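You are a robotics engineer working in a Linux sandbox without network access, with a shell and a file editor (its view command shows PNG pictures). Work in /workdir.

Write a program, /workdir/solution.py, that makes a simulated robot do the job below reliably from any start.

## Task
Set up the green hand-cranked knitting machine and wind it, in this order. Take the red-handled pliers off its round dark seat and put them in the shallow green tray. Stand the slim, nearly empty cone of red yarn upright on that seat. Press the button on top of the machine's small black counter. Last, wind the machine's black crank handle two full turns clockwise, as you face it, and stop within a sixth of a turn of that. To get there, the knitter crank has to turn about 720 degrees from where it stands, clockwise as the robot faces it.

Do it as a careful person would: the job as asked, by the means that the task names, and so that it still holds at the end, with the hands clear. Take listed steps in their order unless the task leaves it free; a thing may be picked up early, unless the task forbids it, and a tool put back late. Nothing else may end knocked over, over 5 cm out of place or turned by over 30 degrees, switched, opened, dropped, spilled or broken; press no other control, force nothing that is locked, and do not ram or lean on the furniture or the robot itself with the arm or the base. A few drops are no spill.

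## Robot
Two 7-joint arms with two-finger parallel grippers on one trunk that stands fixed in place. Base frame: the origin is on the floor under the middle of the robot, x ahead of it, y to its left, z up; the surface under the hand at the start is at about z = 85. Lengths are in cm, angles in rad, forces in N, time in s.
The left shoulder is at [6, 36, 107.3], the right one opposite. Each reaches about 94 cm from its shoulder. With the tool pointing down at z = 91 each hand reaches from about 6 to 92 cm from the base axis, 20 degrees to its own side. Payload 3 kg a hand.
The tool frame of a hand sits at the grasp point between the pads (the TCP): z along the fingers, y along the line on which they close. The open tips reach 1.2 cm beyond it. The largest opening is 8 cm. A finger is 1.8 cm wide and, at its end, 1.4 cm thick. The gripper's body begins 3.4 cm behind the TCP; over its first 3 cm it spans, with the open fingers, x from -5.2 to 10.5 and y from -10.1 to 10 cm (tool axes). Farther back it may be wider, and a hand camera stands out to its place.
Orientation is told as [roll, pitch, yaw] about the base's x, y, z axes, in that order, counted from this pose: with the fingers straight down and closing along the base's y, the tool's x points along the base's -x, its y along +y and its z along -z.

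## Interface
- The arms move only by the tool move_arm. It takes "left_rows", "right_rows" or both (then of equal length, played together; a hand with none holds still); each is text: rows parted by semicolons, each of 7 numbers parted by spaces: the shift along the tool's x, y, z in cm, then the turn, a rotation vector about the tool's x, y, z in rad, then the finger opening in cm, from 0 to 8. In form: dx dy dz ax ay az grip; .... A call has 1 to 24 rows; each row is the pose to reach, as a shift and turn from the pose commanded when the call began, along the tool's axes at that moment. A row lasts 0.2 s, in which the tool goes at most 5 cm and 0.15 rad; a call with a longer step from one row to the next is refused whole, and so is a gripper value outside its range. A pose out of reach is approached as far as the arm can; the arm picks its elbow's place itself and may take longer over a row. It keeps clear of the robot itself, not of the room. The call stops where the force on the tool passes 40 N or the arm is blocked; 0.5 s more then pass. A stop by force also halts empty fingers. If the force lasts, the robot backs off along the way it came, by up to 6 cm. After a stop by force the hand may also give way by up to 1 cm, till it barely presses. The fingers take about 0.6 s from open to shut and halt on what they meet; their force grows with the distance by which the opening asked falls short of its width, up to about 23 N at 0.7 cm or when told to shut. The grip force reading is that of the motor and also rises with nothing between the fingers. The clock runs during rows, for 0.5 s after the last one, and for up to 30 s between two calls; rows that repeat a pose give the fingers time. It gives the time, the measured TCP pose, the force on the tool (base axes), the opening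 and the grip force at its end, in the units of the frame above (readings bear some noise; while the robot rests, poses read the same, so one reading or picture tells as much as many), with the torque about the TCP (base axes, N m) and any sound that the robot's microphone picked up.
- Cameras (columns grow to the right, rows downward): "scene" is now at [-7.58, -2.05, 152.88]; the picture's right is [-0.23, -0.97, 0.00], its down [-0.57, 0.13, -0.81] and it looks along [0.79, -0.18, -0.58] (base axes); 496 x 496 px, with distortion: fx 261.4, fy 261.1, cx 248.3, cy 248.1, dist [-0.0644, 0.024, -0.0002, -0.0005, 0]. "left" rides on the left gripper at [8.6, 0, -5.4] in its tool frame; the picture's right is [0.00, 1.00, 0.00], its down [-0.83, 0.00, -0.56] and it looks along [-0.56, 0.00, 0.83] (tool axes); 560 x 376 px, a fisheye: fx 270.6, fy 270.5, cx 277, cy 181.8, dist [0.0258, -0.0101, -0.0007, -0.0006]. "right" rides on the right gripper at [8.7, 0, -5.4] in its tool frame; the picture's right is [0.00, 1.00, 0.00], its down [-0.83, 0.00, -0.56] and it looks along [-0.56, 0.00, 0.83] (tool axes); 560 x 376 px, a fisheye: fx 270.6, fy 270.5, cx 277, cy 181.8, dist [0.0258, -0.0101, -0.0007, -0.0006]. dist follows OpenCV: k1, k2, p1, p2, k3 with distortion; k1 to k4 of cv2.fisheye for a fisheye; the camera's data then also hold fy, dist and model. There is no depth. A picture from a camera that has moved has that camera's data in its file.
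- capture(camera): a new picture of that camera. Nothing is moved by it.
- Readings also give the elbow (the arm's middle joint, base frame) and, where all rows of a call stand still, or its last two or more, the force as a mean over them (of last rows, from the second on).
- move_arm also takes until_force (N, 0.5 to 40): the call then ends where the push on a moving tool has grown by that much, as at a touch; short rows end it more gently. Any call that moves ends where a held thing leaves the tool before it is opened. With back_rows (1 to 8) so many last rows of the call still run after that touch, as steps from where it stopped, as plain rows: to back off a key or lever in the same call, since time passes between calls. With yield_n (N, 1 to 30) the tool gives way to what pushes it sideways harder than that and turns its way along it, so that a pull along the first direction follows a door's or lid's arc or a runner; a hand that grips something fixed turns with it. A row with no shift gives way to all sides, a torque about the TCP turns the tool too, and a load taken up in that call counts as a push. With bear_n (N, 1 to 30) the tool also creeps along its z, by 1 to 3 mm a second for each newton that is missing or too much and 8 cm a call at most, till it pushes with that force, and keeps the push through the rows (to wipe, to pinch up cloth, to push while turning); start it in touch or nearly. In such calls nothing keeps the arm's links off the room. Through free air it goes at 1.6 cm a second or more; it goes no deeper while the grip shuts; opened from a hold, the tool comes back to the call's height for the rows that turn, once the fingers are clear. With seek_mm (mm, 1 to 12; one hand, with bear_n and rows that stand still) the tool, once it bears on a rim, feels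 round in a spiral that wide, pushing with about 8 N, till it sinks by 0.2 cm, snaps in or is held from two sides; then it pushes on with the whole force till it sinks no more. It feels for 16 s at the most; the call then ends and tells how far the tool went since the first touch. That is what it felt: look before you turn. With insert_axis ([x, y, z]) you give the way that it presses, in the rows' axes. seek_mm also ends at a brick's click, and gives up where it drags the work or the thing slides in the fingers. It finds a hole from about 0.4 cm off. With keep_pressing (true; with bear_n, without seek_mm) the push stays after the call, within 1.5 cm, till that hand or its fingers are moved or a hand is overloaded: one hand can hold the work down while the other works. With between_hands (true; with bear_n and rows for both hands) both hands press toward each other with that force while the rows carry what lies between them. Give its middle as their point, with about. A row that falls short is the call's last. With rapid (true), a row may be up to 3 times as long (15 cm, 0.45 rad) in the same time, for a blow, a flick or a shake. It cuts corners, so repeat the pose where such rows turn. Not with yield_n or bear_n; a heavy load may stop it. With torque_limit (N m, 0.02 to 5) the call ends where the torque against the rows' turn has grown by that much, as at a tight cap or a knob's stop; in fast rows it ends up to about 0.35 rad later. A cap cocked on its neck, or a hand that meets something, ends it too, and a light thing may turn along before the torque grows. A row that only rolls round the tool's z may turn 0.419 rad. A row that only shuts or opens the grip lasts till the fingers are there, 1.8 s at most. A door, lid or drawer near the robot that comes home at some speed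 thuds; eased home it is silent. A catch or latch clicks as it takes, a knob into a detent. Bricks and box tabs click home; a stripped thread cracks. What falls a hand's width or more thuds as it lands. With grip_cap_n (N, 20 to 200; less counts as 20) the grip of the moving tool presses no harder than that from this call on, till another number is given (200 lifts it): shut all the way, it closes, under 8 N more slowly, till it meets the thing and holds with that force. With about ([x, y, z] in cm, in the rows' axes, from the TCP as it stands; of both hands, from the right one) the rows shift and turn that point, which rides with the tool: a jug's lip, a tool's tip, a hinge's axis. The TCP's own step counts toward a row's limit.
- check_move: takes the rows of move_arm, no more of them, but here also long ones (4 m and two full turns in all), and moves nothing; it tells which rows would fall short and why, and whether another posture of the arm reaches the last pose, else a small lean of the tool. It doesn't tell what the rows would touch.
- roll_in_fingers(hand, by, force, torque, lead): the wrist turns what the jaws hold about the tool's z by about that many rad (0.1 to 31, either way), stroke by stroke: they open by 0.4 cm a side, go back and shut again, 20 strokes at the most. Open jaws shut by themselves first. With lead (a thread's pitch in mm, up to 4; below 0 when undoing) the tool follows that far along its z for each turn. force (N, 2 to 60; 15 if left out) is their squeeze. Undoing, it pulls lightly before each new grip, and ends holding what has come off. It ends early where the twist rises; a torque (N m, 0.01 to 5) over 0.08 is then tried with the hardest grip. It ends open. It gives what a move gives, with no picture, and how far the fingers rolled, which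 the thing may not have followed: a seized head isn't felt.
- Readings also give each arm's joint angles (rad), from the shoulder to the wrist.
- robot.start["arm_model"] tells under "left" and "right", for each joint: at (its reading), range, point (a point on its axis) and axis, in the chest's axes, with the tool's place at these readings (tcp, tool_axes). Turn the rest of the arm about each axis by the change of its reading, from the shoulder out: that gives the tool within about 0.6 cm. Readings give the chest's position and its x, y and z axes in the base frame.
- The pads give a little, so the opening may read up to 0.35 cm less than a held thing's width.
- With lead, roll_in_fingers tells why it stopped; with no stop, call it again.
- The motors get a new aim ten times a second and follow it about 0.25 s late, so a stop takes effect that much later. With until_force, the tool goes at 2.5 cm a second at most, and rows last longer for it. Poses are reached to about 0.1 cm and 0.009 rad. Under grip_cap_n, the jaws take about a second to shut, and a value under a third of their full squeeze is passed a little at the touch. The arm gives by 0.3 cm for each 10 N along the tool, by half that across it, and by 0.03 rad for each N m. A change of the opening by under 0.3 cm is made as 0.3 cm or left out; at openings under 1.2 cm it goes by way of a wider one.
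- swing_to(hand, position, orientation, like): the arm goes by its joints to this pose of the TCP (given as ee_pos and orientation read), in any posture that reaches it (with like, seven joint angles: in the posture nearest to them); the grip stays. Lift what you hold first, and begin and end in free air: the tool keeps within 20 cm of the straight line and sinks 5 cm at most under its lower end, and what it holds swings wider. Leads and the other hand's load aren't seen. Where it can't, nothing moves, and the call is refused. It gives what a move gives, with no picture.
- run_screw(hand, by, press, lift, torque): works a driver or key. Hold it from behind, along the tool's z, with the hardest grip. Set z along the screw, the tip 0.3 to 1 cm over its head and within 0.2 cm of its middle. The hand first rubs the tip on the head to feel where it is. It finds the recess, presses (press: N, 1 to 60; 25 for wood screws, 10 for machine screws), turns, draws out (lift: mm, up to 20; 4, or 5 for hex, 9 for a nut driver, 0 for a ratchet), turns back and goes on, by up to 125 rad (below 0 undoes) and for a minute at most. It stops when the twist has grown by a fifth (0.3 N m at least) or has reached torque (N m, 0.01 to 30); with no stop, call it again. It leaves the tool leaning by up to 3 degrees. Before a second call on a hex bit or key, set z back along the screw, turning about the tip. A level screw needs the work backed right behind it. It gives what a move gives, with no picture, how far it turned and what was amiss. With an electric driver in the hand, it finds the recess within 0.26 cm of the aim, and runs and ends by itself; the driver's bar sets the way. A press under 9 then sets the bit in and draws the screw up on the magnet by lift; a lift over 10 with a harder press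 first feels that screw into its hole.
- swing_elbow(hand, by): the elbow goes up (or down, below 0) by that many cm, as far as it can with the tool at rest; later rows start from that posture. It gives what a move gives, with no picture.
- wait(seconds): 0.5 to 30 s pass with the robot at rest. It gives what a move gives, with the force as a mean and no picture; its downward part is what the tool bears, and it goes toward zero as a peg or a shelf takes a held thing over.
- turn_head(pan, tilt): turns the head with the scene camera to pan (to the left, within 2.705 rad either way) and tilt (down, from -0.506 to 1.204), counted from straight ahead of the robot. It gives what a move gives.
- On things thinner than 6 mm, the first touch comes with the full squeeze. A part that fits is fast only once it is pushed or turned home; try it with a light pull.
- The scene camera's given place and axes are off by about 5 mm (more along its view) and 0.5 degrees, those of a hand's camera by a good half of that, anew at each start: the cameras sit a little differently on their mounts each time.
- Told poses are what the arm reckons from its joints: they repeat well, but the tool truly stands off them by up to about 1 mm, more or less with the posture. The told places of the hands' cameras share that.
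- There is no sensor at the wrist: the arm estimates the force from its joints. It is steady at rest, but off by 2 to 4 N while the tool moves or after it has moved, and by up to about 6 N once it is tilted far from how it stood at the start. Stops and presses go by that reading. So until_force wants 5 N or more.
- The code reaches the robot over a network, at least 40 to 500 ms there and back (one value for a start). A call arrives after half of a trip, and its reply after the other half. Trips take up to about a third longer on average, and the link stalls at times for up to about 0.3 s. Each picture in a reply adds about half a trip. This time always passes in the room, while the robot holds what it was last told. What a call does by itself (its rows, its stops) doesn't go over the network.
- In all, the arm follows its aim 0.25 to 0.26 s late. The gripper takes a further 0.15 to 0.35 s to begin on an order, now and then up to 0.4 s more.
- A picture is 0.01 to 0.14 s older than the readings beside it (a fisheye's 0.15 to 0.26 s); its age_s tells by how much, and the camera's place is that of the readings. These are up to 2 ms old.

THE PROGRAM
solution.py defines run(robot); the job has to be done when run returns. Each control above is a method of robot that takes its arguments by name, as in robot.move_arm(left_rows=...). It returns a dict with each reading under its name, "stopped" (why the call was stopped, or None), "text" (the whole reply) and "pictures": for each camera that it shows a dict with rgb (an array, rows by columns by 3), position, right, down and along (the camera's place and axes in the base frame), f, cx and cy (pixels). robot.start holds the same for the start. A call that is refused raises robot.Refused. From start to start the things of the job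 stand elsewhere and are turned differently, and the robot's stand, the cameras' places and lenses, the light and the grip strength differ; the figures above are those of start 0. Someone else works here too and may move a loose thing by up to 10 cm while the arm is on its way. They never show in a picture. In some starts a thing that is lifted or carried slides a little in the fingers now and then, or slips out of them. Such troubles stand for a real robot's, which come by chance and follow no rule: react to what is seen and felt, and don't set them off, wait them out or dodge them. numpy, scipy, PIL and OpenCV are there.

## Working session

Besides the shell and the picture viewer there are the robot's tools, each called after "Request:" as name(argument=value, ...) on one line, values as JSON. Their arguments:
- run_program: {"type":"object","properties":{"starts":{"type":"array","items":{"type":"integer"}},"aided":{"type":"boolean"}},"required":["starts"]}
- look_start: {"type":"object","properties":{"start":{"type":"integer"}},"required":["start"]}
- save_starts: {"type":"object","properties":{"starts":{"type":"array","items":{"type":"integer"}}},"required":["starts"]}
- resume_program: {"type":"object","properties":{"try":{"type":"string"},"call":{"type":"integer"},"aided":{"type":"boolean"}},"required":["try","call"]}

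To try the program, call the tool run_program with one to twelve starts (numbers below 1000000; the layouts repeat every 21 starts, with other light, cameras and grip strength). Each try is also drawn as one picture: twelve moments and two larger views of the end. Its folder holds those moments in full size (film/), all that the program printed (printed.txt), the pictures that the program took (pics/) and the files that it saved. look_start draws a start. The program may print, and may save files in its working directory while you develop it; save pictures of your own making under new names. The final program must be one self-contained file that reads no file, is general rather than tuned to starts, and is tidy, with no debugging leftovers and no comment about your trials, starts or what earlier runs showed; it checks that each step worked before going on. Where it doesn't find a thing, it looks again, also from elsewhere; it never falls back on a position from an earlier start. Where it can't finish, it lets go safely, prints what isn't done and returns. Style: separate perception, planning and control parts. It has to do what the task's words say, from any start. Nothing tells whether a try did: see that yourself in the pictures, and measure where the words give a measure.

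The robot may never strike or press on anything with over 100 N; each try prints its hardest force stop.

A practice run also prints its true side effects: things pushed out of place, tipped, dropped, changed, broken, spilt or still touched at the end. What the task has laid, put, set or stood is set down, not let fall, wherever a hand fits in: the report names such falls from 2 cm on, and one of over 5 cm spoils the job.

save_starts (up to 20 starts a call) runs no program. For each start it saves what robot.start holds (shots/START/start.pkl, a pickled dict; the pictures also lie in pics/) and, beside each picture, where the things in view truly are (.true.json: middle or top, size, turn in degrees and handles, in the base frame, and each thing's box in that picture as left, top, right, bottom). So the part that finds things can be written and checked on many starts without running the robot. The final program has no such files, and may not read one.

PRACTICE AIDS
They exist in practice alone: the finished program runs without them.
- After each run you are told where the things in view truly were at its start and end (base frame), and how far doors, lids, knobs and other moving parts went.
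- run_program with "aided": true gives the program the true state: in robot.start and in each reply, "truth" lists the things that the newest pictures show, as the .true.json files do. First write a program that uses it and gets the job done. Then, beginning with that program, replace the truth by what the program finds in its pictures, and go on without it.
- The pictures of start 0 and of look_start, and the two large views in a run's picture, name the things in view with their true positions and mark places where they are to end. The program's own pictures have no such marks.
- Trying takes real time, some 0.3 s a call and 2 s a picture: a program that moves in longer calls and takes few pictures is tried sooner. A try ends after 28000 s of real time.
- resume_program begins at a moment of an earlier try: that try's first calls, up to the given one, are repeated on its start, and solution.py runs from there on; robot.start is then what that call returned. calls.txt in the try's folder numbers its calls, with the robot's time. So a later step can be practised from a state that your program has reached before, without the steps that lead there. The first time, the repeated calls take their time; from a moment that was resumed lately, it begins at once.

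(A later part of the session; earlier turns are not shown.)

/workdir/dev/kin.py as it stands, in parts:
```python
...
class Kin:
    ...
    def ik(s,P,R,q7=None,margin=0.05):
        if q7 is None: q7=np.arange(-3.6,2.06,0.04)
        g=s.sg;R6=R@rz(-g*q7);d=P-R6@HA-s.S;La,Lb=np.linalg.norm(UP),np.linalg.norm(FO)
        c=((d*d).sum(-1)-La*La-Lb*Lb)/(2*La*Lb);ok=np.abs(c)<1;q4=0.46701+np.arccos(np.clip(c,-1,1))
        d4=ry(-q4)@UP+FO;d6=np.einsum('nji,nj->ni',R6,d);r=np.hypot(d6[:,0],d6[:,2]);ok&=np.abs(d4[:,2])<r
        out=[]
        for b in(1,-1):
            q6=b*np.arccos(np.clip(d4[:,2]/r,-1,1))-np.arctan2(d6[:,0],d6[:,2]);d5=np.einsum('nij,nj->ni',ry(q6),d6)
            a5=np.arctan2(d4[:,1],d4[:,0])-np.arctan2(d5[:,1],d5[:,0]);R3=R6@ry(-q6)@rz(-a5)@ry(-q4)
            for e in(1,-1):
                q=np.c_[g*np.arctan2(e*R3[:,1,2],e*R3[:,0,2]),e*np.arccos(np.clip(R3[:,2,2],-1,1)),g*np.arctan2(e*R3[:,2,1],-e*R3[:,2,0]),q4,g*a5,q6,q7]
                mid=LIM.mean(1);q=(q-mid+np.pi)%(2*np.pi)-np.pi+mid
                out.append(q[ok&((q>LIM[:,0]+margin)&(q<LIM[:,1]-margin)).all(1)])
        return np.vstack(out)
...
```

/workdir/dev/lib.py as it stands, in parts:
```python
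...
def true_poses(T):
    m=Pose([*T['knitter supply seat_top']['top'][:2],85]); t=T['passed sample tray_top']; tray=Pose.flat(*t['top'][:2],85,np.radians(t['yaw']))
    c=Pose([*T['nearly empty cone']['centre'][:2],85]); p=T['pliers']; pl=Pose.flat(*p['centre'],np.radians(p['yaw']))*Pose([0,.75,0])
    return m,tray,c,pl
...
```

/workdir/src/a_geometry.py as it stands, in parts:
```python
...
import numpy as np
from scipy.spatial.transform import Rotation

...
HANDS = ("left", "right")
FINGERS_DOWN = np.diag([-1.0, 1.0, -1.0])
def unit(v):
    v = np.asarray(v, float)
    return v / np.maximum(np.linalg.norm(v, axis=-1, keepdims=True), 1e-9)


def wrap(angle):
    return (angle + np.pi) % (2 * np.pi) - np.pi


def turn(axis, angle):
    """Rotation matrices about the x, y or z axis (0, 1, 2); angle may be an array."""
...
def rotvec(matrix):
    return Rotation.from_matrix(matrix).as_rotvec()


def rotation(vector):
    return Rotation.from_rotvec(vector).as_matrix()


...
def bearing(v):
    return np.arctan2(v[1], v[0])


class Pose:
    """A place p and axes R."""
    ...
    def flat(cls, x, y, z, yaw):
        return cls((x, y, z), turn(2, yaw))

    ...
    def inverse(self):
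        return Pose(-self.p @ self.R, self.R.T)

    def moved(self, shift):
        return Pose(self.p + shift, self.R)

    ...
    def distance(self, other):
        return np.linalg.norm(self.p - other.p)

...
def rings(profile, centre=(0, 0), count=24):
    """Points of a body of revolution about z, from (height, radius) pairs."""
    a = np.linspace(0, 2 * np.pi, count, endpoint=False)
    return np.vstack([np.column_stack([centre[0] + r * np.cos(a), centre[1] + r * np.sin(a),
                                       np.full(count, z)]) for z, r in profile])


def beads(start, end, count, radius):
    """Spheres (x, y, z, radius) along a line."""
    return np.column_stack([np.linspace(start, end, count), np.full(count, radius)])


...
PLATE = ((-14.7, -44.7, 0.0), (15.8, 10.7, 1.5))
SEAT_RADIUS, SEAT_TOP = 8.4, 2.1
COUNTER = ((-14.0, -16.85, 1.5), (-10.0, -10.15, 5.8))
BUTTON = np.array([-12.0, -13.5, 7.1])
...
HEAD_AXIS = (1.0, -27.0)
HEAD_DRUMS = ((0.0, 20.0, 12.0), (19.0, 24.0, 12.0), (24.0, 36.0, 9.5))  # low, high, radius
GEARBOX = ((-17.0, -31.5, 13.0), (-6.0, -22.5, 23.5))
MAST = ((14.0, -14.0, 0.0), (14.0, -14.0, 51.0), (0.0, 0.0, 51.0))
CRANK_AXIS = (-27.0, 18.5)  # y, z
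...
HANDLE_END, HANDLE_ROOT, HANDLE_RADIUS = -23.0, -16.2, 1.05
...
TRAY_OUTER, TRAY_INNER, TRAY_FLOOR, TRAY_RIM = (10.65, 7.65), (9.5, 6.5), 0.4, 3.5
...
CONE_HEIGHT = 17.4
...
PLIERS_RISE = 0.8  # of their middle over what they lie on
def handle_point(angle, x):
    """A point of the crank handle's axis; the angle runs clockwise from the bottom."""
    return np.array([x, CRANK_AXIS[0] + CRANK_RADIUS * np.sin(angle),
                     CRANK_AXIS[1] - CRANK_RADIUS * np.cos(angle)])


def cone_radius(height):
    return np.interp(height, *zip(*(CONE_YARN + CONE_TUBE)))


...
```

```bash
cd /workdir; cat > src/c_plan.py <<'E'
# =============================================================================
# Planning: arm kinematics, clearances, and the moves of each step
# =============================================================================

@dataclass
class Scene:
    """What is known of the bench."""
    machine: Pose = None
    tray: Pose = None
    cone: Pose = None
    pliers: Pose = None
    winder: np.ndarray = None
    crank: float = 0.0


UPPER_ARM, FOREARM, WRIST = np.array([(8.25, 0, 31.6), (-8.25, 0, 38.4), (-8.8, 0, 20.7)])
PARKED = np.array([-0.55, -0.7, 0.0, 2.2, 0.0, 1.64, 0.0])
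JOINT_COST = np.array([1.0, 1.0, 0.8, 0.7, 0.6, 0.5, 0.25])
CAMERA_PLACE = np.array([8.6, 0.0, -5.4])
FINGER_REACH = 1.2

# Spheres that cover the arm, by link and in its axes, and the gripper, in the tool's axes.
LINK_SPHERES = {
    2: np.vstack([beads((0, 0, 10), (0, 0, 22), 2, 7.0), beads((8.25, -5, 31.6), (8.25, 5, 31.6), 2, 7.0)]),
    3: beads((-8.25, 0, 9), (-8.25, 0, 21), 3, 6.8),
    4: np.vstack([beads((0, y, -11), (0, y, 0), 3, 5.0) for y in (-7.5, 7.5)] + [(0, 0, 0, 6.0)]),
}
HAND_SPHERES = np.vstack(
    [beads((x, -9.2, -4.3), (x, 9.2, -4.3), 9, 0.9) for x in (-1.2, 1.2)]
    + [beads((0, -8, z), (0, 8, z), 6, 2.4) for z in (-6.0, -9.5)]
    + [beads((0, -6.5, -12.3), (0, 6.5, -12.3), 2, 2.6), beads((0, 0, -13), (0, 0, -25), 4, 5.0),
       beads((-4.8, -1.1, -4.9), (-4.8, 1.1, -4.9), 3, 0.6), (-4.0, 0, -6.8, 1.8),
       (9.0, 0, -6.4, 2.1), (5.5, 0, -8.0, 1.6)])


def finger_spheres(gap):
    shape = [(x, y, 0.85, 0.35) for x in (-0.55, 0.55) for y in (0.35, 1.05)]
    shape += [(0, 0.9, -0.6, 0.9), (0, 1.5, -2.4, 1.1)]
    return np.array([(x, side * (gap / 2 + y), z, r) for x, y, z, r in shape for side in (-1, 1)])


def carried(spheres, places, axes):
    """Spheres given in a moving frame, at each of its places and axes."""
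    centres = places[..., None, :] + spheres[:, :3] @ np.swapaxes(axes, -1, -2)
    return np.concatenate([centres, np.broadcast_to(spheres[:, 3:], centres.shape[:-1] + (1,))], -1)


def along(path, spheres):
    return carried(spheres, np.array([pose.p for pose in path]), np.array([pose.R for pose in path]))


def line(start, end, step=2.5, turn_step=0.11):
    """Evenly spaced poses after start, up to end."""
    twist = rotvec(start.R.T @ end.R)
    count = int(max(1, np.ceil(start.distance(end) / step), np.ceil(np.linalg.norm(twist) / turn_step)))
    return [Pose(start.p + t * (end.p - start.p), start.R @ rotation(t * twist))
            for t in np.arange(1, count + 1) / count]


class Arm:
    """Kinematics of one arm; joint angles may come as arrays of postures."""

    def __init__(self, hand, model, chest):
        self.hand, self.sign = hand, np.sign(model["axis"][0][2])
        self.shoulder = np.array(chest) + model["point"][0]
        self.low, self.high = np.array(model["range"]).T

    def links(self, q):
        """Place and axes of each link; the last is the tool."""
        place, axes, links = np.broadcast_to(self.shoulder, q.shape[:-1] + (3,)), np.eye(3), []
        for joint, offset in enumerate((None, None, None, UPPER_ARM, FOREARM, None, WRIST)):
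            if offset is not None:
                place = place + axes @ offset
            axes = axes @ (turn(1, q[..., joint]) if joint % 2 else turn(2, self.sign * q[..., joint]))
            links.append((place, axes))
        return links

    def tool(self, q):
        return Pose(*self.links(q)[-1])

    def spheres(self, q, extra=None):
        """Spheres that cover the arm, and those given in the tool's axes."""
        links = self.links(q)
        parts = [carried(spheres, *links[i]) for i, spheres in LINK_SPHERES.items()]
        return np.concatenate(parts + ([] if extra is None else [carried(extra, *links[-1])]), -2)

    def slack(self, q):
        """How far the nearest joint is from its limit, or the elbow from being stretched."""
        return np.minimum(np.minimum(q - self.low, self.high - q).min(-1), q[..., 3] - 0.5)

    def postures(self, pose, spacing=0.06):
        """All postures that reach a pose, one set for each of a row of angles of the last joint."""
        q7 = np.arange(self.low[6], self.high[6], spacing)
        hand = pose.R @ turn(2, -self.sign * q7)
        reach = pose.p - hand @ WRIST - self.shoulder
        upper, fore = np.linalg.norm(UPPER_ARM), np.linalg.norm(FOREARM)
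        bend = ((reach ** 2).sum(1) - upper ** 2 - fore ** 2) / (2 * upper * fore)
        q4 = np.arccos(UPPER_ARM @ FOREARM / upper / fore) + np.arccos(np.clip(bend, -1, 1))
        in_fore, in_hand = turn(1, -q4) @ UPPER_ARM + FOREARM, np.einsum("nji,nj->ni", hand, reach)
        pitch = in_fore[:, 2] / np.hypot(in_hand[:, 0], in_hand[:, 2])
        found = []
        for wrist, flip in itertools.product((1, -1), repeat=2):
            q6 = wrist * np.arccos(np.clip(pitch, -1, 1)) - np.arctan2(in_hand[:, 0], in_hand[:, 2])
            roll = bearing(in_fore.T) - bearing(np.einsum("nij,nj->in", turn(1, q6), in_hand))
            m = hand @ turn(1, -q6) @ turn(2, -roll) @ turn(1, -q4)
            q = np.column_stack([self.sign * np.arctan2(flip * m[:, 1, 2], flip * m[:, 0, 2]),
                                 flip * np.arccos(np.clip(m[:, 2, 2], -1, 1)),
                                 self.sign * np.arctan2(flip * m[:, 2, 1], -flip * m[:, 2, 0]),
                                 q4, self.sign * roll, q6, q7])
            middle = (self.low + self.high) / 2
            q = wrap(q - middle) + middle
            found.append(q[(np.abs(bend) < 1) & (np.abs(pitch) < 1) & (self.slack(q) > 0.1)])
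        return np.vstack(found)

    def follow(self, q, path):
        """The postures through which the arm goes along a path, and for which starts it keeps up."""
        trail, good = [q], np.ones(len(q), bool)
        for pose in path:
            for _ in range(3):
                links = self.links(q)
                place, axes = links[-1]
                hinges = [m[..., 1] if i % 2 else self.sign * m[..., 2] for i, (_, m) in enumerate(links)]
                hinges, levers = np.stack(hinges, -1), np.stack([place - p for p, _ in links], -1)
                jacobian = np.concatenate([np.cross(hinges, levers, axis=1) / 100, hinges], 1)
                error = np.hstack([(pose.p - place) / 100, np.cross(axes, pose.R[None], axis=1).sum(-1) / 2])
                square = jacobian @ np.swapaxes(jacobian, 1, 2) + 1e-5 * np.eye(6)
                q = q + (np.swapaxes(jacobian, 1, 2) @ np.linalg.solve(square, error[..., None]))[..., 0]
            good &= (np.abs(error).max(1) < 0.003) & (self.slack(q) > 0.08) & (np.abs(q - trail[-1]).max(1) < 0.4)
            trail.append(q)
            if not good.any():
                break
        return np.array(trail), good


@dataclass(frozen=True)
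class Cargo:
    """A thing to be carried: its spheres, and how the hand comes at it."""
    name: str
    spheres: np.ndarray
    steepness: float
    heights: tuple

    def standoff(self, tool, distance=9.0):
        return tool.moved(distance * unit(self.steepness * Z - tool.R[:, 2]))

    def held(self, grip):
        """Its spheres in the tool's axes; grip is the tool's pose in its own."""
        return np.column_stack([grip.local(self.spheres[:, :3]), self.spheres[:, 3]])


PLIERS = Cargo("pliers", np.vstack(
    [beads((0.9, 1.5 * s, 0), (-4, 2.05 * s, 0), 6, 0.78) for s in (-1, 1)]
    + [beads((-5, 2.05 * s, 0), (-8, 2.05 * s, 0), 4, 0.72) for s in (-1, 1)]
    + [beads((2.2, 0.7 * s, 0), (7, 0.65 * s, 0), 7, 0.6) for s in (-1, 1)] + [(8, 0, 0, 0.65)]),
    steepness=1.0, heights=(2.5, 7.0, 20.0))
CONE = Cargo("cone", np.vstack(
    [(0, 0, z, cone_radius(z)) for z in (4, 6.5, 9, 11.5, 13.5)]
    + [np.column_stack([rings([(z, r)], count=10), np.full(10, s)])
       for z, r, s in ((0.8, 2.9, 0.8), (14.8, 1.8, 0.8), (16.9, 1.35, 0.5))]),
    steepness=0.3, heights=(2.5, 4.5, 8.0, 14.0))


class Room:
    """Everything that one arm has to keep clear of, as boxes, upright drums, rods and spheres."""

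    def __init__(self, scene, other_arm, without=()):
        m = scene.machine
        self.floor = m.p[2]
        self.boxes = [(m, *PLATE), (m, *GEARBOX),
                      (m, np.array(COUNTER[0]) - 0.2, np.array(COUNTER[1]) + 0.2),
                      (m, (22, -80, 0), (60, 200, 10)),       # the bench's back rail
                      (m, (-45, 64, 0), (60, 200, 26)),       # the neighbouring workplace
                      (m, (-18, 60, 0), (60, 200, 60))]
        self.drums = [(m((*HEAD_AXIS, 0)), *drum) for drum in HEAD_DRUMS] + [(m.p, 0, SEAT_TOP, SEAT_RADIUS)]
        self.rods = [(m(a), m(b), 1.5) for a, b in zip(MAST, MAST[1:])]
        self.bodies = [other_arm]
        if "button" not in without:
            self.drums.append((m(BUTTON * (1, 1, 0)), 0, BUTTON[2], 1.3))
        if "crank" not in without:
            root = m(handle_point(scene.crank, HANDLE_ROOT))
            self.rods += [(m(handle_point(scene.crank, HANDLE_END + 1)), root, 2.0),
                          (root, m((HANDLE_ROOT, *CRANK_AXIS)), 2.0)]
        if scene.winder is not None:
            self.drums.append((scene.winder, 0, 15, 10.5))
            self.rods.append((scene.winder + 7 * Z, scene.winder + m.R @ (-17, 0, 4), 3.0))
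        if scene.tray is not None:
            (a, b), (c, d) = np.array(TRAY_INNER) - 0.1, np.array(TRAY_OUTER) + 0.2
            self.boxes += [(scene.tray, (*low, 0), (*high, TRAY_RIM)) for low, high in
                           (((a, -d), (c, d)), ((-c, -d), (-a, d)), ((-c, b), (c, d)), ((-c, -d), (c, -b)))]
        for cargo in (PLIERS, CONE):
            pose = getattr(scene, cargo.name)
            if pose is not None and cargo.name not in without:
                self.bodies.append(carried(cargo.spheres, pose.p, pose.R))

    def clearance(self, spheres):
        """The smallest gap between each set of spheres and the room."""
        shape, points = spheres.shape[:-1], spheres[..., :3].reshape(-1, 3)
        gap = points[:, 2] - self.floor

        def outside(*excess):
            return np.sqrt(sum(np.maximum(e, 0) ** 2 for e in excess)) + np.minimum(np.maximum.reduce(excess), 0)

        for pose, low, high in self.boxes:
            local = pose.local(points)
            gap = np.minimum(gap, outside(*np.maximum(low - local, local - high).T))
        for foot, low, high, radius in self.drums:
            x, y, z = (points - foot).T
            gap = np.minimum(gap, outside(np.hypot(x, y) - radius, np.maximum(low - z, z - high)))
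        for a, b, radius in self.rods:
            t = np.clip((points - a) @ (b - a) / ((b - a) @ (b - a)), 0, 1)
            gap = np.minimum(gap, np.linalg.norm(points - a - t[:, None] * (b - a), axis=1) - radius)
        for body in self.bodies:
            near = (np.abs(points - body[:, :3].mean(0)) < np.ptp(body[:, :3], axis=0) + 16).all(1)
            if near.any():
                gap[near] = np.minimum(gap[near], (cdist(points[near], body[:, :3]) - body[:, 3]).min(1))
        return (gap.reshape(shape) - spheres[..., 3]).min(-1)


class Planner:
    """Plans for one arm, from the posture it is in."""

    def __init__(self, arm, posture, scene, other_arm):
        self.arm, self.posture, self.scene, self.other_arm = arm, posture, scene, other_arm
        self.hand = arm.hand

    def room(self, *without):
        return Room(self.scene, self.other_arm, without)

    def outward(self, point):
        return bearing(point - self.arm.shoulder)

    def self_clearance(self, q):
        """Gap between the wrist or hand and the robot's own arm base, upper arm and head post."""
        links = self.arm.links(q)
        ends = carried(np.array([(0, 0, -4, 11), (0, 0, -22, 10)]), *links[-1])
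        base = np.hypot(*np.moveaxis(ends[..., :2] - self.arm.shoulder[:2], -1, 0))
        base = np.hypot(base, np.maximum(ends[..., 2] - self.arm.shoulder[2], 0)) - 12
        upper = np.linalg.norm(ends[..., :3] - (links[2][0] + 16 * links[2][1][..., 2])[..., None, :], axis=-1) - 9
        limbs = self.arm.spheres(q, HAND_SPHERES[-12:])
        post = np.hypot(limbs[..., 0] + 8, limbs[..., 1]) - limbs[..., 3] - 10
        return np.minimum((np.minimum(base, upper) - ends[..., 3]).min(-1), post.min(-1))

    def best_start(self, room, path, starts=None):
        """Cost and posture in which to begin a path so that the arm can follow it freely, or None."""
        if starts is None:
            starts = self.arm.postures(path[0])
            if not len(starts) or not len(self.arm.postures(path[-1])):
                return None
            starts = starts[room.clearance(self.arm.spheres(starts)) > 2]
            starts = starts[np.argsort(self.posture_cost(starts))[:60]]
            starts = starts[::max(1, len(starts) // 20)]
        if not len(starts):
            return None
        trail, good = self.arm.follow(starts, path)
        if not good.any():
            return None
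        trail = trail[::-2][::-1, good]
        gap = np.minimum(room.clearance(self.arm.spheres(trail)), self.self_clearance(trail) + 2).min(0)
        cost = (self.posture_cost(starts[good]) + 0.3 * np.maximum(7 - gap, 0)
                + 4 * np.maximum(0.4 - self.arm.slack(trail).min(0), 0))
        cost[gap < 2] = np.inf
        return (cost.min(), starts[good][cost.argmin()]) if np.isfinite(cost.min()) else None

    def posture_cost(self, q):
        """Low for postures near the present one with the elbow up."""
        elbow = self.arm.links(q)[3][0][..., 2] - self.arm.shoulder[2]
        return (0.25 * np.abs(q - self.posture) @ JOINT_COST + 0.03 * np.maximum(15 - elbow, 0)
                + 0.3 * np.maximum(np.abs(q[..., [0, 2, 4]]) - 1.3, 0).sum(-1))

    def hand_fits(self, room, path, gap, body=0.3, fingers=0.05):
        return (room.clearance(along(path, HAND_SPHERES)).min() > body
                and room.clearance(along(path, finger_spheres(gap))).min() > fingers)

    def swing(self, goal, gap, load=None, without=()):
        """Postures that lead to a goal by straight joint moves through free air, or None."""
        room, start = self.room(*without), self.posture
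        extra = np.vstack([HAND_SPHERES, finger_spheres(gap)] + ([] if load is None else [load]))

        def margin(q):
            return np.minimum(room.clearance(self.arm.spheres(q, extra)), self.self_clearance(q) + 4)

        ends = np.array([start, goal])
        at_ends = np.minimum(margin(ends), 4) - 0.5

        def free(a, b):
            q = np.linspace(a, b, int(np.abs(b - a).max() / 0.04) + 2)
            away = np.abs(q[:, None] - ends).max(-1)
            return (margin(q) > np.minimum((at_ends + 6 * away).min(1), 3.5)).all()

        random = np.random.default_rng(0)
        options = [[]]
        for count, spread in ((1, 0.2), (1, 0.5), (2, 0.3), (2, 0.8)):
            batch = []
            for _ in range(60):
                shares = np.sort(random.random(count))[:, None]
                vias = start + shares * (goal - start) + random.normal(0, spread, (count, 7))
                vias[:, 1] -= random.random(count) * 0.9 * np.sign(vias[:, 1] + 0.8)
                batch.append(list(np.clip(vias, self.arm.low + 0.15, self.arm.high - 0.15)))
            options += sorted(batch, key=lambda v: (np.abs(np.diff([start, *v, goal], axis=0)) @ JOINT_COST).sum())
        for vias in options:
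            stops = [start, *vias, goal]
            if (margin(np.array(stops))[1:-1] > 4).all() and all(free(a, b) for a, b in zip(stops, stops[1:])):
                return stops[1:]
        return None

    def viewpoints(self, target, distance):
        """(cost, posture) pairs from which the hand's camera has a free view of a point, best first."""
        room, found = self.room(), []
        for side, slant, over in itertools.product((0, -0.6, 0.6, -1.3, 1.3), (0.2, 0.45, 0.7, 0.95), (True, False)):
            sight = turn(2, self.outward(target) + side) @ turn(1, -slant) @ -Z
            axes = aimed(self.outward(target) + side, slant + (0.72 if over else -0.72), over)
            eye = target - distance * sight
            pose = Pose(eye - axes @ CAMERA_PLACE, axes)
            if (self.hand_fits(room, [pose], 8, 5, 5)
                    and room.clearance(beads(eye, target - 11 * sight, 8, 3.5)) > 0
                    and (start := self.best_start(room, [pose]))):
                found.append((start[0] + 1.5 * slant + 0.4 * abs(side), start[1]))
        return sorted(found, key=lambda option: option[0])

    def visit(self, cargo, tool, gap, room):
        """Cost and posture for coming at a tool pose from its standoff, or None."""
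        path = [cargo.standoff(tool), *line(cargo.standoff(tool), tool, 1.5)]
        if not len(self.arm.postures(tool)) or not self.hand_fits(room, path, gap):
            return None
        return self.best_start(room, path)

    def carries(self, cargo, grip, start, end, gap):
        """Ways to carry a thing from one tool pose to another, low and short ones first.

        Each is three legs: up, across, down.
        """
        room = self.room(cargo.name)
        load = np.vstack([cargo.held(grip), finger_spheres(gap)])
        up_from, up_to = (pose.R @ grip.R.T @ Z for pose in (start, end))
        righting = unit(np.cross(up_from, up_to)) * np.arccos(np.clip(up_from @ up_to, -1, 1))
        spin = rotvec(end.R @ (rotation(righting) @ start.R).T)[2]
        middle = (start.p + end.p) / 2
        inward = unit((self.arm.shoulder - middle) * (1, 1, 0))
        vias = [middle] + [middle + reach * turn(2, angle) @ inward
                           for reach in (8, 16, 26) for angle in np.arange(0, 6.2, np.pi / 4)]
        options = []
        for height, via, angle in itertools.product(cargo.heights, vias, (spin, spin - np.copysign(2 * np.pi, spin))):
            length = np.linalg.norm(via - start.p) + np.linalg.norm(end.p - via)
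            options.append((length + 2 * height + 10 * abs(angle), height, via, angle, length))
        for _, height, via, angle, length in sorted(options, key=lambda option: option[0]):
            if abs(angle) > 4.4:
                continue
            count = int(max(length / 2.0, (abs(angle) + np.linalg.norm(righting)) / 0.09)) + 2
            shares = np.linspace(0, 1, count)
            axes = turn(2, shares * angle) @ rotation(shares[:, None] * righting) @ start.R
            bend = (0, np.clip(np.linalg.norm(via - start.p) / max(length, 1e-3), 0.01, 0.99), 1)
            places = np.column_stack([np.interp(shares, bend, c) for c in zip(start.p, via, end.p)])
            hanging = carried(load, np.zeros((count, 3)), axes)
            places[:, 2] = room.floor + SEAT_TOP + height - (hanging[..., 2] - hanging[..., 3]).min(1)
            if (room.clearance(carried(load, places, axes)).min() < 1.0
                    or room.clearance(carried(HAND_SPHERES, places, axes)).min() < 1.5):
                continue
            across = [Pose(p, R) for p, R in zip(places, axes)]
            up, down = line(start, across[0], 1.5), line(across[-1], end, 1.5)
            if room.clearance(along(up + down, HAND_SPHERES)).min() > 0.2:
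                yield up, across[1:], down

    def landings(self, cargo, grip, goals, gap):
        """The tool poses at which this grip can set a thing down at one of its goals, with costs."""
        room = self.room(cargo.name)
        for cost, goal in goals:
            if visit := self.visit(cargo, goal * grip, gap, room):
                yield cost + visit[0], goal * grip

    def transfer(self, cargo, grips, goals):
        """The best pick from which the thing can be brought to a goal: (cost, grip, posture), or None."""
        pose, room, free_room = getattr(self.scene, cargo.name), self.room(), self.room(cargo.name)
        picks = []
        for cost, grip, gap in grips:
            if visit := self.visit(cargo, pose * grip, 8, room):
                picks.append((cost + visit[0], grip, gap, visit[1]))
        by_swing, tries = None, 0
        for cost, grip, gap, posture in sorted(picks, key=lambda pick: pick[0]):
            tool = pose * grip
            approach = [cargo.standoff(tool), *line(cargo.standoff(tool), tool)]
            ends = sorted(self.landings(cargo, grip, goals, gap), key=lambda end: end[0] + 0.3 * tool.angle(end[1]))
            if ends and by_swing is None:
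                by_swing = cost + ends[0][0] + 5, grip, posture
            for end_cost, end in ends[:4]:
                for up, across, down in itertools.islice(self.carries(cargo, grip, tool, end, gap), 0, 12, 4):
                    if start := self.best_start(free_room, approach + up + across + down):
                        return cost + end_cost, grip, start[1]
                    tries += 1
            if tries > 40:
                break
        return by_swing

    def delivery(self, cargo, grip, start, goals, gap):
        """The way from the present pose to a goal with the thing in hand, as its three legs, or None."""
        room = self.room(cargo.name)
        ends = sorted(self.landings(cargo, grip, goals, gap), key=lambda end: end[0] + 0.3 * start.angle(end[1]))
        for _, end in ends[:8]:
            for up, across, down in itertools.islice(self.carries(cargo, grip, start, end, gap), 16):
                if self.best_start(room, up + across + down, self.posture[None]):
                    return up, across, down
        return None

    def drag(self):
        """Pinch the pliers' head and slide them nearer: (cost, posture, pinch, slide path), or None."""
        pliers, room, free_room = self.scene.pliers, self.room(), self.room("pliers")
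        head, level = pliers(5 * X), pliers.p[2] - PLIERS_RISE
        out, options = self.outward(head), []
        for skew, half_turn, pitch, roll, over in itertools.product(
                np.radians([0, -15, 15, -30, 30, -42, 42, -50, 50]), (0, np.pi),
                np.radians([15, 25, 35, 42, 48]), np.radians([0, -5, 5]), (True, False)):
            heading = pliers.yaw + skew + half_turn
            if abs(wrap(heading - out)) > 1.2:
                continue
            axes = turn(2, heading) @ turn(0, roll) @ aimed(0, pitch, over)
            pinch = resting(axes, head, level, 7.0)
            if len(self.arm.postures(pinch)):
                options.append((2 * abs(skew) + pitch + 4 * abs(roll), skew, heading, pinch))
        for cost, skew, heading, pinch in sorted(options, key=lambda option: option[0]):
            gripped = Pose.flat(*head, pliers.yaw + skew) * Pose(-5 * X)
            load = PLIERS.held(gripped.inverse() * pinch)
            approach = [PLIERS.standoff(pinch), *line(PLIERS.standoff(pinch), pinch, 1.0)]
            if (not self.hand_fits(room, approach, 7.0)
                    or (cdist(load[:, :3], HAND_SPHERES[:, :3]) - load[:, 3:] - HAND_SPHERES[:, 3]).min() < 0.15):
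                continue
            for swerve, pull in itertools.product((0, 0.5, -0.5), (8, 5)):
                square = turn(2, np.clip(wrap(out - heading), -0.6, 0.6))
                slide = line(pinch, Pose(pinch.p - pull * turn(2, out + swerve) @ X, square @ pinch.R), 1.0, 0.06)
                if (self.hand_fits(free_room, slide, 7.0)
                        and free_room.clearance(along(slide, load + (0, 0, 0, 0.5)) + (0, 0, 1.5, 0)).min() > 0.3
                        and (start := self.best_start(free_room, approach + slide))):
                    return cost + start[0], start[1], pinch, slide
        return None

    def press(self, button):
        """The shut fingers over the button: (cost, posture, pose with their tip on it), or None."""
        room, options = self.room("button"), []
        for heading, pitch, over in itertools.product(np.arange(-3, 3.2, 0.5), (0, 0.15, 0.3, 0.45), (True, False)):
            axes = aimed(self.outward(button) + heading, pitch, over)
            low_edge = -np.sign(axes[2, 0]) * min(4 * pitch, 0.7)
            tool = Pose(button - axes @ (low_edge, 0, FINGER_REACH), axes)
            path = [tool.moved(9 * Z), *line(tool.moved(9 * Z), tool)]
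            spare = room.clearance(along(path, HAND_SPHERES)).min()
            if spare > 1.5 and (start := self.best_start(room, path)):
                options.append((start[0] + 4 * pitch + 0.5 * max(3.5 - spare, 0), start[1], tool))
        return min(options, key=lambda option: option[0], default=None)

    def winding(self, angle, goal):
        """How to hold the hand for winding from one angle to another: (cost, posture, fork), or None."""
        room, options = self.room("crank"), []
        for droop, swivel in itertools.product((0.35, 0.5, 0.2), (0, -0.25, 0.25)):
            fork = Fork(self.scene.machine, droop, swivel)
            path = [fork.waiting(angle), *line(fork.waiting(angle), fork.at(angle, angle))]
            for stroke_start, stroke_end in fork.strokes(angle, goal):
                path += fork.reset(path[-1], stroke_start) + fork.stroke(stroke_start, stroke_end)
            path += line(path[-1], fork.waiting(goal))
            if self.hand_fits(room, path, Fork.GAP, 1.5, 1.5) and (start := self.best_start(room, path)):
                options.append((start[0] + 3 * abs(droop - 0.3) + 3 * abs(swivel), start[1], fork))
                if options[-1][0] < 2.5:
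                    break
        return min(options, key=lambda option: option[0], default=None)


class Fork:
    """The open fingers round the crank's handle.

    The handle does not spin on its pin, so it is held loosely and the hand rolls with it, a pad
    always pushing square on. Twice a turn, with the handle at one side, the hand rolls back.
    """
    GAP, DEPTH, LEAD = 5.6, 1.6, 0.15

    def __init__(self, machine, droop, swivel):
        self.machine, self.axes = machine, aimed(swivel, np.pi / 2 - droop, True)

    def at(self, angle, stroke_angle):
        """The tool centred on the handle's place at an angle, rolled as in the stroke that holds another."""
        roll = angle - np.pi * np.round(stroke_angle / np.pi)
        return self.machine * Pose(handle_point(angle, HANDLE_END + self.DEPTH), self.axes @ turn(2, roll))

    def waiting(self, angle):
        return self.at(angle, angle).moved(self.machine.R @ (-9, 0, 2))

    def strokes(self, angle, goal):
        sides = np.pi * (np.arange(np.floor(angle / np.pi), goal / np.pi + 1) + 0.5)
        stops = [angle, *sides[(sides > angle + 0.4) & (sides < goal - 0.4)], goal]
        return list(zip(stops, stops[1:]))

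    def stroke(self, start, end):
        """Push the handle from one angle to another, then centre the fingers on it again."""
        angles = np.linspace(start, end + self.LEAD, int((end + self.LEAD - start) / 0.11) + 2)
        return [self.at(a, (start + end) / 2) for a in (*angles[1:], end + self.LEAD, end + self.LEAD / 2, end)]

    def reset(self, tool, angle):
        """Roll back round the resting handle, by way of the camera being on top."""
        upright_hand = self.at(angle, angle).p, self.machine.R @ self.axes
        ready = self.at(angle, angle + 0.45)
        if tool.angle(ready) < 1.5:
            return line(tool, ready)
        return line(tool, Pose(*upright_hand), turn_step=0.13) + line(Pose(*upright_hand), ready, turn_step=0.13)


def aimed(heading, tilt, camera_over):
    """Tool axes tilted from straight down toward a heading, the fingers closing level."""
    return turn(2, heading) @ turn(1, -tilt) @ FINGERS_DOWN @ turn(2, np.pi * camera_over)


def resting(axes, point, level, gap):
    """The tool pose whose fingertips stand about a point, just above a surface."""
    tips = carried(finger_spheres(gap), np.zeros(3), axes)
    x, y, _ = point - 0.7 * axes[:, 2]
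    return Pose((x, y, level + 0.2 - (tips[:, 2] - tips[:, 3]).min()), axes)


def pliers_grips():
    """(cost, tool pose in the pliers' axes, opening to let go) across both handles near the balance point."""
    for pitch, roll, over in itertools.product(np.radians(np.arange(-36, 37, 6)), np.radians([0, -4, 4, -8, 8]), (0, 1)):
        axes = turn(0, roll) @ aimed(0, pitch, over)
        yield 2.5 * abs(pitch) + 8 * abs(roll), resting(axes, 0.2 * X, -PLIERS_RISE, 8.0), 6.2


def pliers_goals(scene):
    """(cost, pose) of the pliers on the tray's floor; the more room round them, the cheaper."""
    goals = []
    for yaw, half_turn in itertools.product(np.radians([0, -12, 12, -22, 22]), (0, np.pi)):
        spheres = carried(PLIERS.spheres, np.zeros(3), turn(2, yaw + half_turn))
        low, high = (spheres[:, :2] - spheres[:, 3:]).min(0), (spheres[:, :2] + spheres[:, 3:]).max(0)
        spare = (TRAY_INNER - (high - low) / 2).min()
        pose = Pose.flat(*(-(low + high) / 2), TRAY_FLOOR + PLIERS_RISE, yaw + half_turn)
        goals.append((3 * (1.5 - spare), scene.tray * pose))
    return goals


def cone_grips():
    """(cost, tool pose in the cone's axes, opening to let go) on the upper yarn, as deep as the hand allows."""
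    for (tilt, depth), heading in itertools.product(((1.45, 5.0), (1.3, 4.0), (1.1, 2.9), (0.85, 2.1), (1.66, 5.0)),
                                                    np.arange(0, 6.2, np.pi / 8)):
        yield 0.6 * (5 - depth) + 2 * max(tilt - 1.5, 0), Pose((CONE_HEIGHT - depth) * Z, aimed(heading, tilt, True)), 8.0


def cone_goals(scene):
    return [(0.0, scene.machine * Pose.flat(0, 0, SEAT_TOP, yaw)) for yaw in np.arange(0, 6.2, np.pi / 12)]


E
sed -i 's/^from scipy.spatial.transform import Rotation/from scipy.spatial.distance import cdist\nfrom scipy.spatial.transform import Rotation/' src/a_geometry.py
cat >> dev/lib.py <<'E'
def setup(s):
    d,T=load(s); m,tray,c,pl=true_poses(T); pl.p[2]=87.9
    sc=Scene(m,tray,c,pl,m((-13,50.5,0)),0.0); arms={h:Arm(h,d['arm_model'][h],d['chest position']) for h in HANDS}
    P={h:Planner(arms[h],PARKED.copy(),sc,arms[o].spheres(PARKED,HAND_SPHERES)) for h,o in (HANDS,HANDS[::-1])}
    return sc,P
def desc(t): return f'tilt {np.degrees(np.arccos(-t.R[2,2])):.0f} hd {np.degrees(bearing(t.R[:,2])):.0f} side {np.degrees(np.arcsin(t.R[2,1])):.0f}'
E
cat > dev/pl1.py <<'E'
exec(open('dev/lib.py').read())
for s in map(int,sys.argv[1:]) if len(sys.argv)>1 else range(21):
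    sc,P=setup(s)
    for h,p in P.items():
        t0=time.time(); o=f'{s} {h[0]}: '
        r=p.transfer(PLIERS,list(pliers_grips()),pliers_goals(sc))
        if r: o+=f'PL {r[0]:.1f} {desc(sc.pliers*r[1])}'
        else:
            r=p.drag(); o+='PL none' if r is None else f'DRAG {r[0]:.1f} {desc(r[2])}'
        o+=f' ({time.time()-t0:.1f}s)'; t0=time.time(); pl=sc.pliers; sc.pliers=pliers_goals(sc)[0][1]
        r=p.transfer(CONE,list(cone_grips()),cone_goals(sc)); o+=' | CONE '+(f'{r[0]:.1f} {desc(sc.cone*r[1])}' if r else 'none')+f' ({time.time()-t0:.1f}s)'; t0=time.time()
        c=sc.cone; sc.cone=cone_goals(sc)[0][1]
        r=p.press(sc.machine(BUTTON)); o+=' | BTN '+(f'{r[0]:.1f} {desc(r[2])}' if r else 'none')+f' ({time.time()-t0:.1f}s)'; t0=time.time()
        r=p.winding(0,4*np.pi); o+=' | CR '+(f'{r[0]:.1f} {desc(r[2].at(0,0))}' if r else 'none')+f' ({time.time()-t0:.1f}s)'
        sc.pliers,sc.cone=pl,c; print(o,flush=True)
E
export OMP_NUM_THREADS=1; (python3 dev/pl1.py 0 1 2 3 4 5 6 7 8 9 > /tmp/a.txt 2>&1 &  python3 dev/pl1.py 10 11 12 13 14 15 16 17 18 19 20 > /tmp/b.txt 2>&1; wait); cat /tmp/a.txt /tmp/b.txt
```

```text
0 l: PL 5.0 tilt 30 hd 19 side 0 (0.4s) | CONE 2.8 tilt 83 hd -90 side 0 (0.4s) | BTN 2.9 tilt 26 hd -65 side 0 (0.1s) | CR 2.7 tilt 70 hd -14 side 0 (0.7s)
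0 r: PL 5.7 tilt 30 hd 19 side 0 (0.4s) | CONE 2.1 tilt 83 hd -90 side 0 (3.0s) | BTN 3.2 tilt 26 hd -68 side 0 (0.1s) | CR 2.4 tilt 70 hd -14 side 0 (0.2s)
1 l: DRAG 3.4 tilt 35 hd 5 side 5 (0.2s) | CONE 2.1 tilt 83 hd -113 side 0 (0.6s) | BTN 2.8 tilt 26 hd -57 side 0 (0.1s) | CR 1.5 tilt 70 hd 0 side 0 (0.2s)
1 r: PL none (0.2s) | CONE none (0.9s) | BTN none (0.1s) | CR 2.3 tilt 70 hd 0 side 0 (0.1s)
2 l: PL 3.7 tilt 6 hd -63 side -0 (0.7s) | CONE 1.7 tilt 83 hd -90 side 0 (0.6s) | BTN 1.9 tilt 0 hd 0 side 0 (0.1s) | CR 1.4 tilt 70 hd 0 side 0 (0.1s)
2 r: PL none (0.1s) | CONE none (0.6s) | BTN none (0.1s) | CR 1.4 tilt 70 hd 0 side 0 (0.1s)
3 l: DRAG 6.4 tilt 48 hd -40 side 0 (0.2s) | CONE 2.1 tilt 83 hd -113 side 0 (0.5s) | BTN 2.8 tilt 26 hd -75 side 0 (0.1s) | CR 1.5 tilt 70 hd 0 side 0 (0.2s)
3 r: PL none (0.1s) | CONE none (0.8s) | BTN none (0.1s) | CR 1.5 tilt 70 hd 0 side 0 (0.1s)
4 l: DRAG 3.2 tilt 35 hd -89 side 0 (0.2s) | CONE 3.0 tilt 83 hd -90 side 0 (0.4s) | BTN 3.4 tilt 26 hd -48 side 0 (0.1s) | CR none (0.2s)
4 r: PL 4.0 tilt 0 hd 0 side 0 (0.8s) | CONE 1.9 tilt 83 hd -113 side 0 (3.4s) | BTN 2.4 tilt 0 hd 0 side 0 (0.1s) | CR none (0.3s)
5 l: DRAG 5.9 tilt 42 hd -91 side -5 (0.2s) | CONE 2.1 tilt 83 hd -90 side 0 (0.6s) | BTN 2.8 tilt 26 hd -70 side 0 (0.1s) | CR 3.7 tilt 79 hd -14 side 0 (0.6s)
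5 r: PL 6.4 tilt 13 hd 35 side -4 (0.5s) | CONE 2.3 tilt 83 hd -45 side 0 (0.5s) | BTN 3.0 tilt 17 hd -70 side 0 (0.1s) | CR 3.4 tilt 70 hd -14 side 0 (0.5s)
6 l: PL 4.4 tilt 12 hd -75 side -0 (0.6s) | CONE 2.0 tilt 83 hd -113 side 0 (0.6s) | BTN 2.7 tilt 17 hd -67 side 0 (0.1s) | CR 1.8 tilt 70 hd 0 side 0 (0.2s)
6 r: PL 6.0 tilt 8 hd 15 side 8 (0.5s) | CONE 2.4 tilt 83 hd -45 side 0 (0.4s) | BTN 3.1 tilt 17 hd -66 side 0 (0.1s) | CR 2.6 tilt 70 hd -14 side 0 (0.5s)
7 l: PL none (0.1s) | CONE 4.7 tilt 83 hd -90 side 0 (0.5s) | BTN none (0.1s) | CR none (0.2s)
7 r: PL 4.7 tilt 6 hd -93 side 0 (0.8s) | CONE 2.0 tilt 83 hd -67 side 0 (0.6s) | BTN 2.9 tilt 9 hd -55 side 0 (0.1s) | CR 3.4 tilt 70 hd 14 side 0 (0.4s)
8 l: PL none (0.1s) | CONE 5.4 tilt 83 hd -113 side 0 (0.5s) | BTN none (0.1s) | CR none (0.2s)
8 r: PL 3.6 tilt 0 hd 0 side 0 (1.0s) | CONE 2.0 tilt 83 hd -67 side 0 (1.1s) | BTN 2.9 tilt 9 hd -55 side 0 (0.1s) | CR 3.4 tilt 70 hd 14 side 0 (0.4s)
9 l: PL 5.4 tilt 4 hd -19 side 4 (0.6s) | CONE 1.6 tilt 83 hd -135 side 0 (0.8s) | BTN 2.4 tilt 9 hd -66 side 0 (0.1s) | CR 1.7 tilt 70 hd 0 side 0 (0.2s)
9 r: PL none (0.4s) | CONE 2.8 tilt 83 hd -67 side 0 (1.5s) | BTN 3.1 tilt 17 hd -61 side 0 (0.1s) | CR 2.8 tilt 70 hd -14 side 0 (0.7s)
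10 l: PL 4.7 tilt 7 hd -56 side 4 (0.5s) | CONE 1.9 tilt 83 hd -113 side 0 (0.6s) | BTN 2.5 tilt 9 hd -64 side 0 (0.1s) | CR 1.7 tilt 70 hd 0 side 0 (0.2s)
10 r: DRAG 5.1 tilt 25 hd 49 side -5 (0.3s) | CONE 2.4 tilt 83 hd -67 side 0 (0.6s) | BTN 3.1 tilt 26 hd -62 side 0 (0.1s) | CR 2.4 tilt 70 hd -14 side 0 (0.3s)
11 l: PL 4.7 tilt 8 hd -0 side 8 (0.5s) | CONE 1.7 tilt 83 hd -90 side 0 (0.6s) | BTN 1.9 tilt 0 hd 0 side 0 (0.1s) | CR 1.4 tilt 70 hd 0 side 0 (0.1s)
11 r: PL none (0.1s) | CONE none (0.5s) | BTN none (0.1s) | CR 1.4 tilt 70 hd 0 side 0 (0.1s)
12 l: PL 4.4 tilt 12 hd -15 side -0 (0.6s) | CONE 1.9 tilt 83 hd -113 side 0 (0.6s) | BTN 2.7 tilt 17 hd -67 side 0 (0.1s) | CR 1.7 tilt 70 hd 0 side 0 (0.2s)
12 r: PL 5.5 tilt 12 hd -15 side -0 (0.6s) | CONE 2.5 tilt 83 hd -67 side 0 (0.5s) | BTN 3.1 tilt 17 hd -66 side 0 (0.1s) | CR 2.6 tilt 70 hd -14 side 0 (0.5s)
13 l: PL 3.9 tilt 6 hd -88 side 0 (0.7s) | CONE 1.8 tilt 83 hd -113 side 0 (0.6s) | BTN 2.4 tilt 9 hd -61 side 0 (0.1s) | CR 1.5 tilt 70 hd 0 side 0 (0.2s)
13 r: PL none (0.2s) | CONE 2.5 tilt 83 hd -67 side 0 (0.6s) | BTN 3.3 tilt 26 hd -59 side 0 (0.1s) | CR 2.3 tilt 70 hd 0 side 0 (0.1s)
14 l: PL 5.0 tilt 8 hd -27 side 8 (0.3s) | CONE 1.9 tilt 83 hd -113 side 0 (0.6s) | BTN 2.7 tilt 17 hd -67 side 0 (0.1s) | CR 1.8 tilt 70 hd 0 side 0 (0.2s)
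14 r: PL 6.5 tilt 14 hd 30 side -8 (0.4s) | CONE 2.4 tilt 83 hd -45 side 0 (0.5s) | BTN 3.1 tilt 17 hd -66 side 0 (0.1s) | CR 2.6 tilt 70 hd -14 side 0 (0.6s)
15 l: PL 4.0 tilt 7 hd -56 side 4 (0.5s) | CONE 2.2 tilt 83 hd -90 side 0 (0.5s) | BTN 2.5 tilt 9 hd -64 side 0 (0.1s) | CR 1.7 tilt 70 hd 0 side 0 (0.2s)
15 r: DRAG 5.0 tilt 25 hd 49 side -5 (0.3s) | CONE 2.2 tilt 83 hd -67 side 0 (1.3s) | BTN 3.1 tilt 26 hd -62 side 0 (0.1s) | CR 2.4 tilt 70 hd -14 side 0 (0.3s)
16 l: DRAG 4.1 tilt 42 hd -75 side 0 (0.2s) | CONE 2.2 tilt 83 hd -113 side 0 (0.5s) | BTN 4.4 tilt 26 hd -39 side 0 (0.1s) | CR none (0.3s)
16 r: DRAG 5.1 tilt 25 hd 49 side -5 (0.2s) | CONE 2.2 tilt 83 hd -45 side 0 (0.5s) | BTN 3.1 tilt 26 hd -72 side 0 (0.1s) | CR 3.1 tilt 70 hd -14 side 0 (0.5s)
17 l: PL 4.0 tilt 0 hd 0 side 0 (0.8s) | CONE 1.8 tilt 83 hd -113 side 0 (0.6s) | BTN 2.4 tilt 9 hd -66 side 0 (0.1s) | CR 1.7 tilt 70 hd 0 side 0 (0.2s)
17 r: PL 6.4 tilt 30 hd -14 side 0 (0.6s) | CONE 2.2 tilt 83 hd -45 side 0 (0.6s) | BTN 3.2 tilt 17 hd -61 side 0 (0.1s) | CR 2.8 tilt 70 hd -14 side 0 (0.7s)
18 l: PL none (0.2s) | CONE 2.0 tilt 83 hd -113 side 0 (0.6s) | BTN 2.9 tilt 26 hd -65 side 0 (0.1s) | CR 2.7 tilt 70 hd -14 side 0 (0.6s)
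18 r: PL none (0.2s) | CONE 2.5 tilt 83 hd -45 side 0 (0.7s) | BTN 3.2 tilt 26 hd -68 side 0 (0.1s) | CR 2.4 tilt 70 hd -14 side 0 (0.2s)
19 l: PL 7.8 tilt 31 hd -5 side 8 (0.2s) | CONE 2.9 tilt 83 hd -90 side 0 (0.3s) | BTN 3.4 tilt 26 hd -48 side 0 (0.1s) | CR none (0.2s)
19 r: PL 4.2 tilt 12 hd 9 side -0 (0.8s) | CONE 1.9 tilt 83 hd -90 side 0 (3.0s) | BTN 2.4 tilt 0 hd 0 side 0 (0.1s) | CR none (0.2s)
20 l: DRAG 5.4 tilt 35 hd -57 side 0 (0.2s) | CONE 2.4 tilt 83 hd -90 side 0 (0.4s) | BTN 2.9 tilt 26 hd -65 side 0 (0.1s) | CR 2.7 tilt 70 hd -14 side 0 (0.7s)
20 r: PL none (0.4s) | CONE 2.5 tilt 83 hd -67 side 0 (0.3s) | BTN 3.2 tilt 26 hd -68 side 0 (0.1s) | CR 2.4 tilt 70 hd -14 side 0 (0.2s)
```

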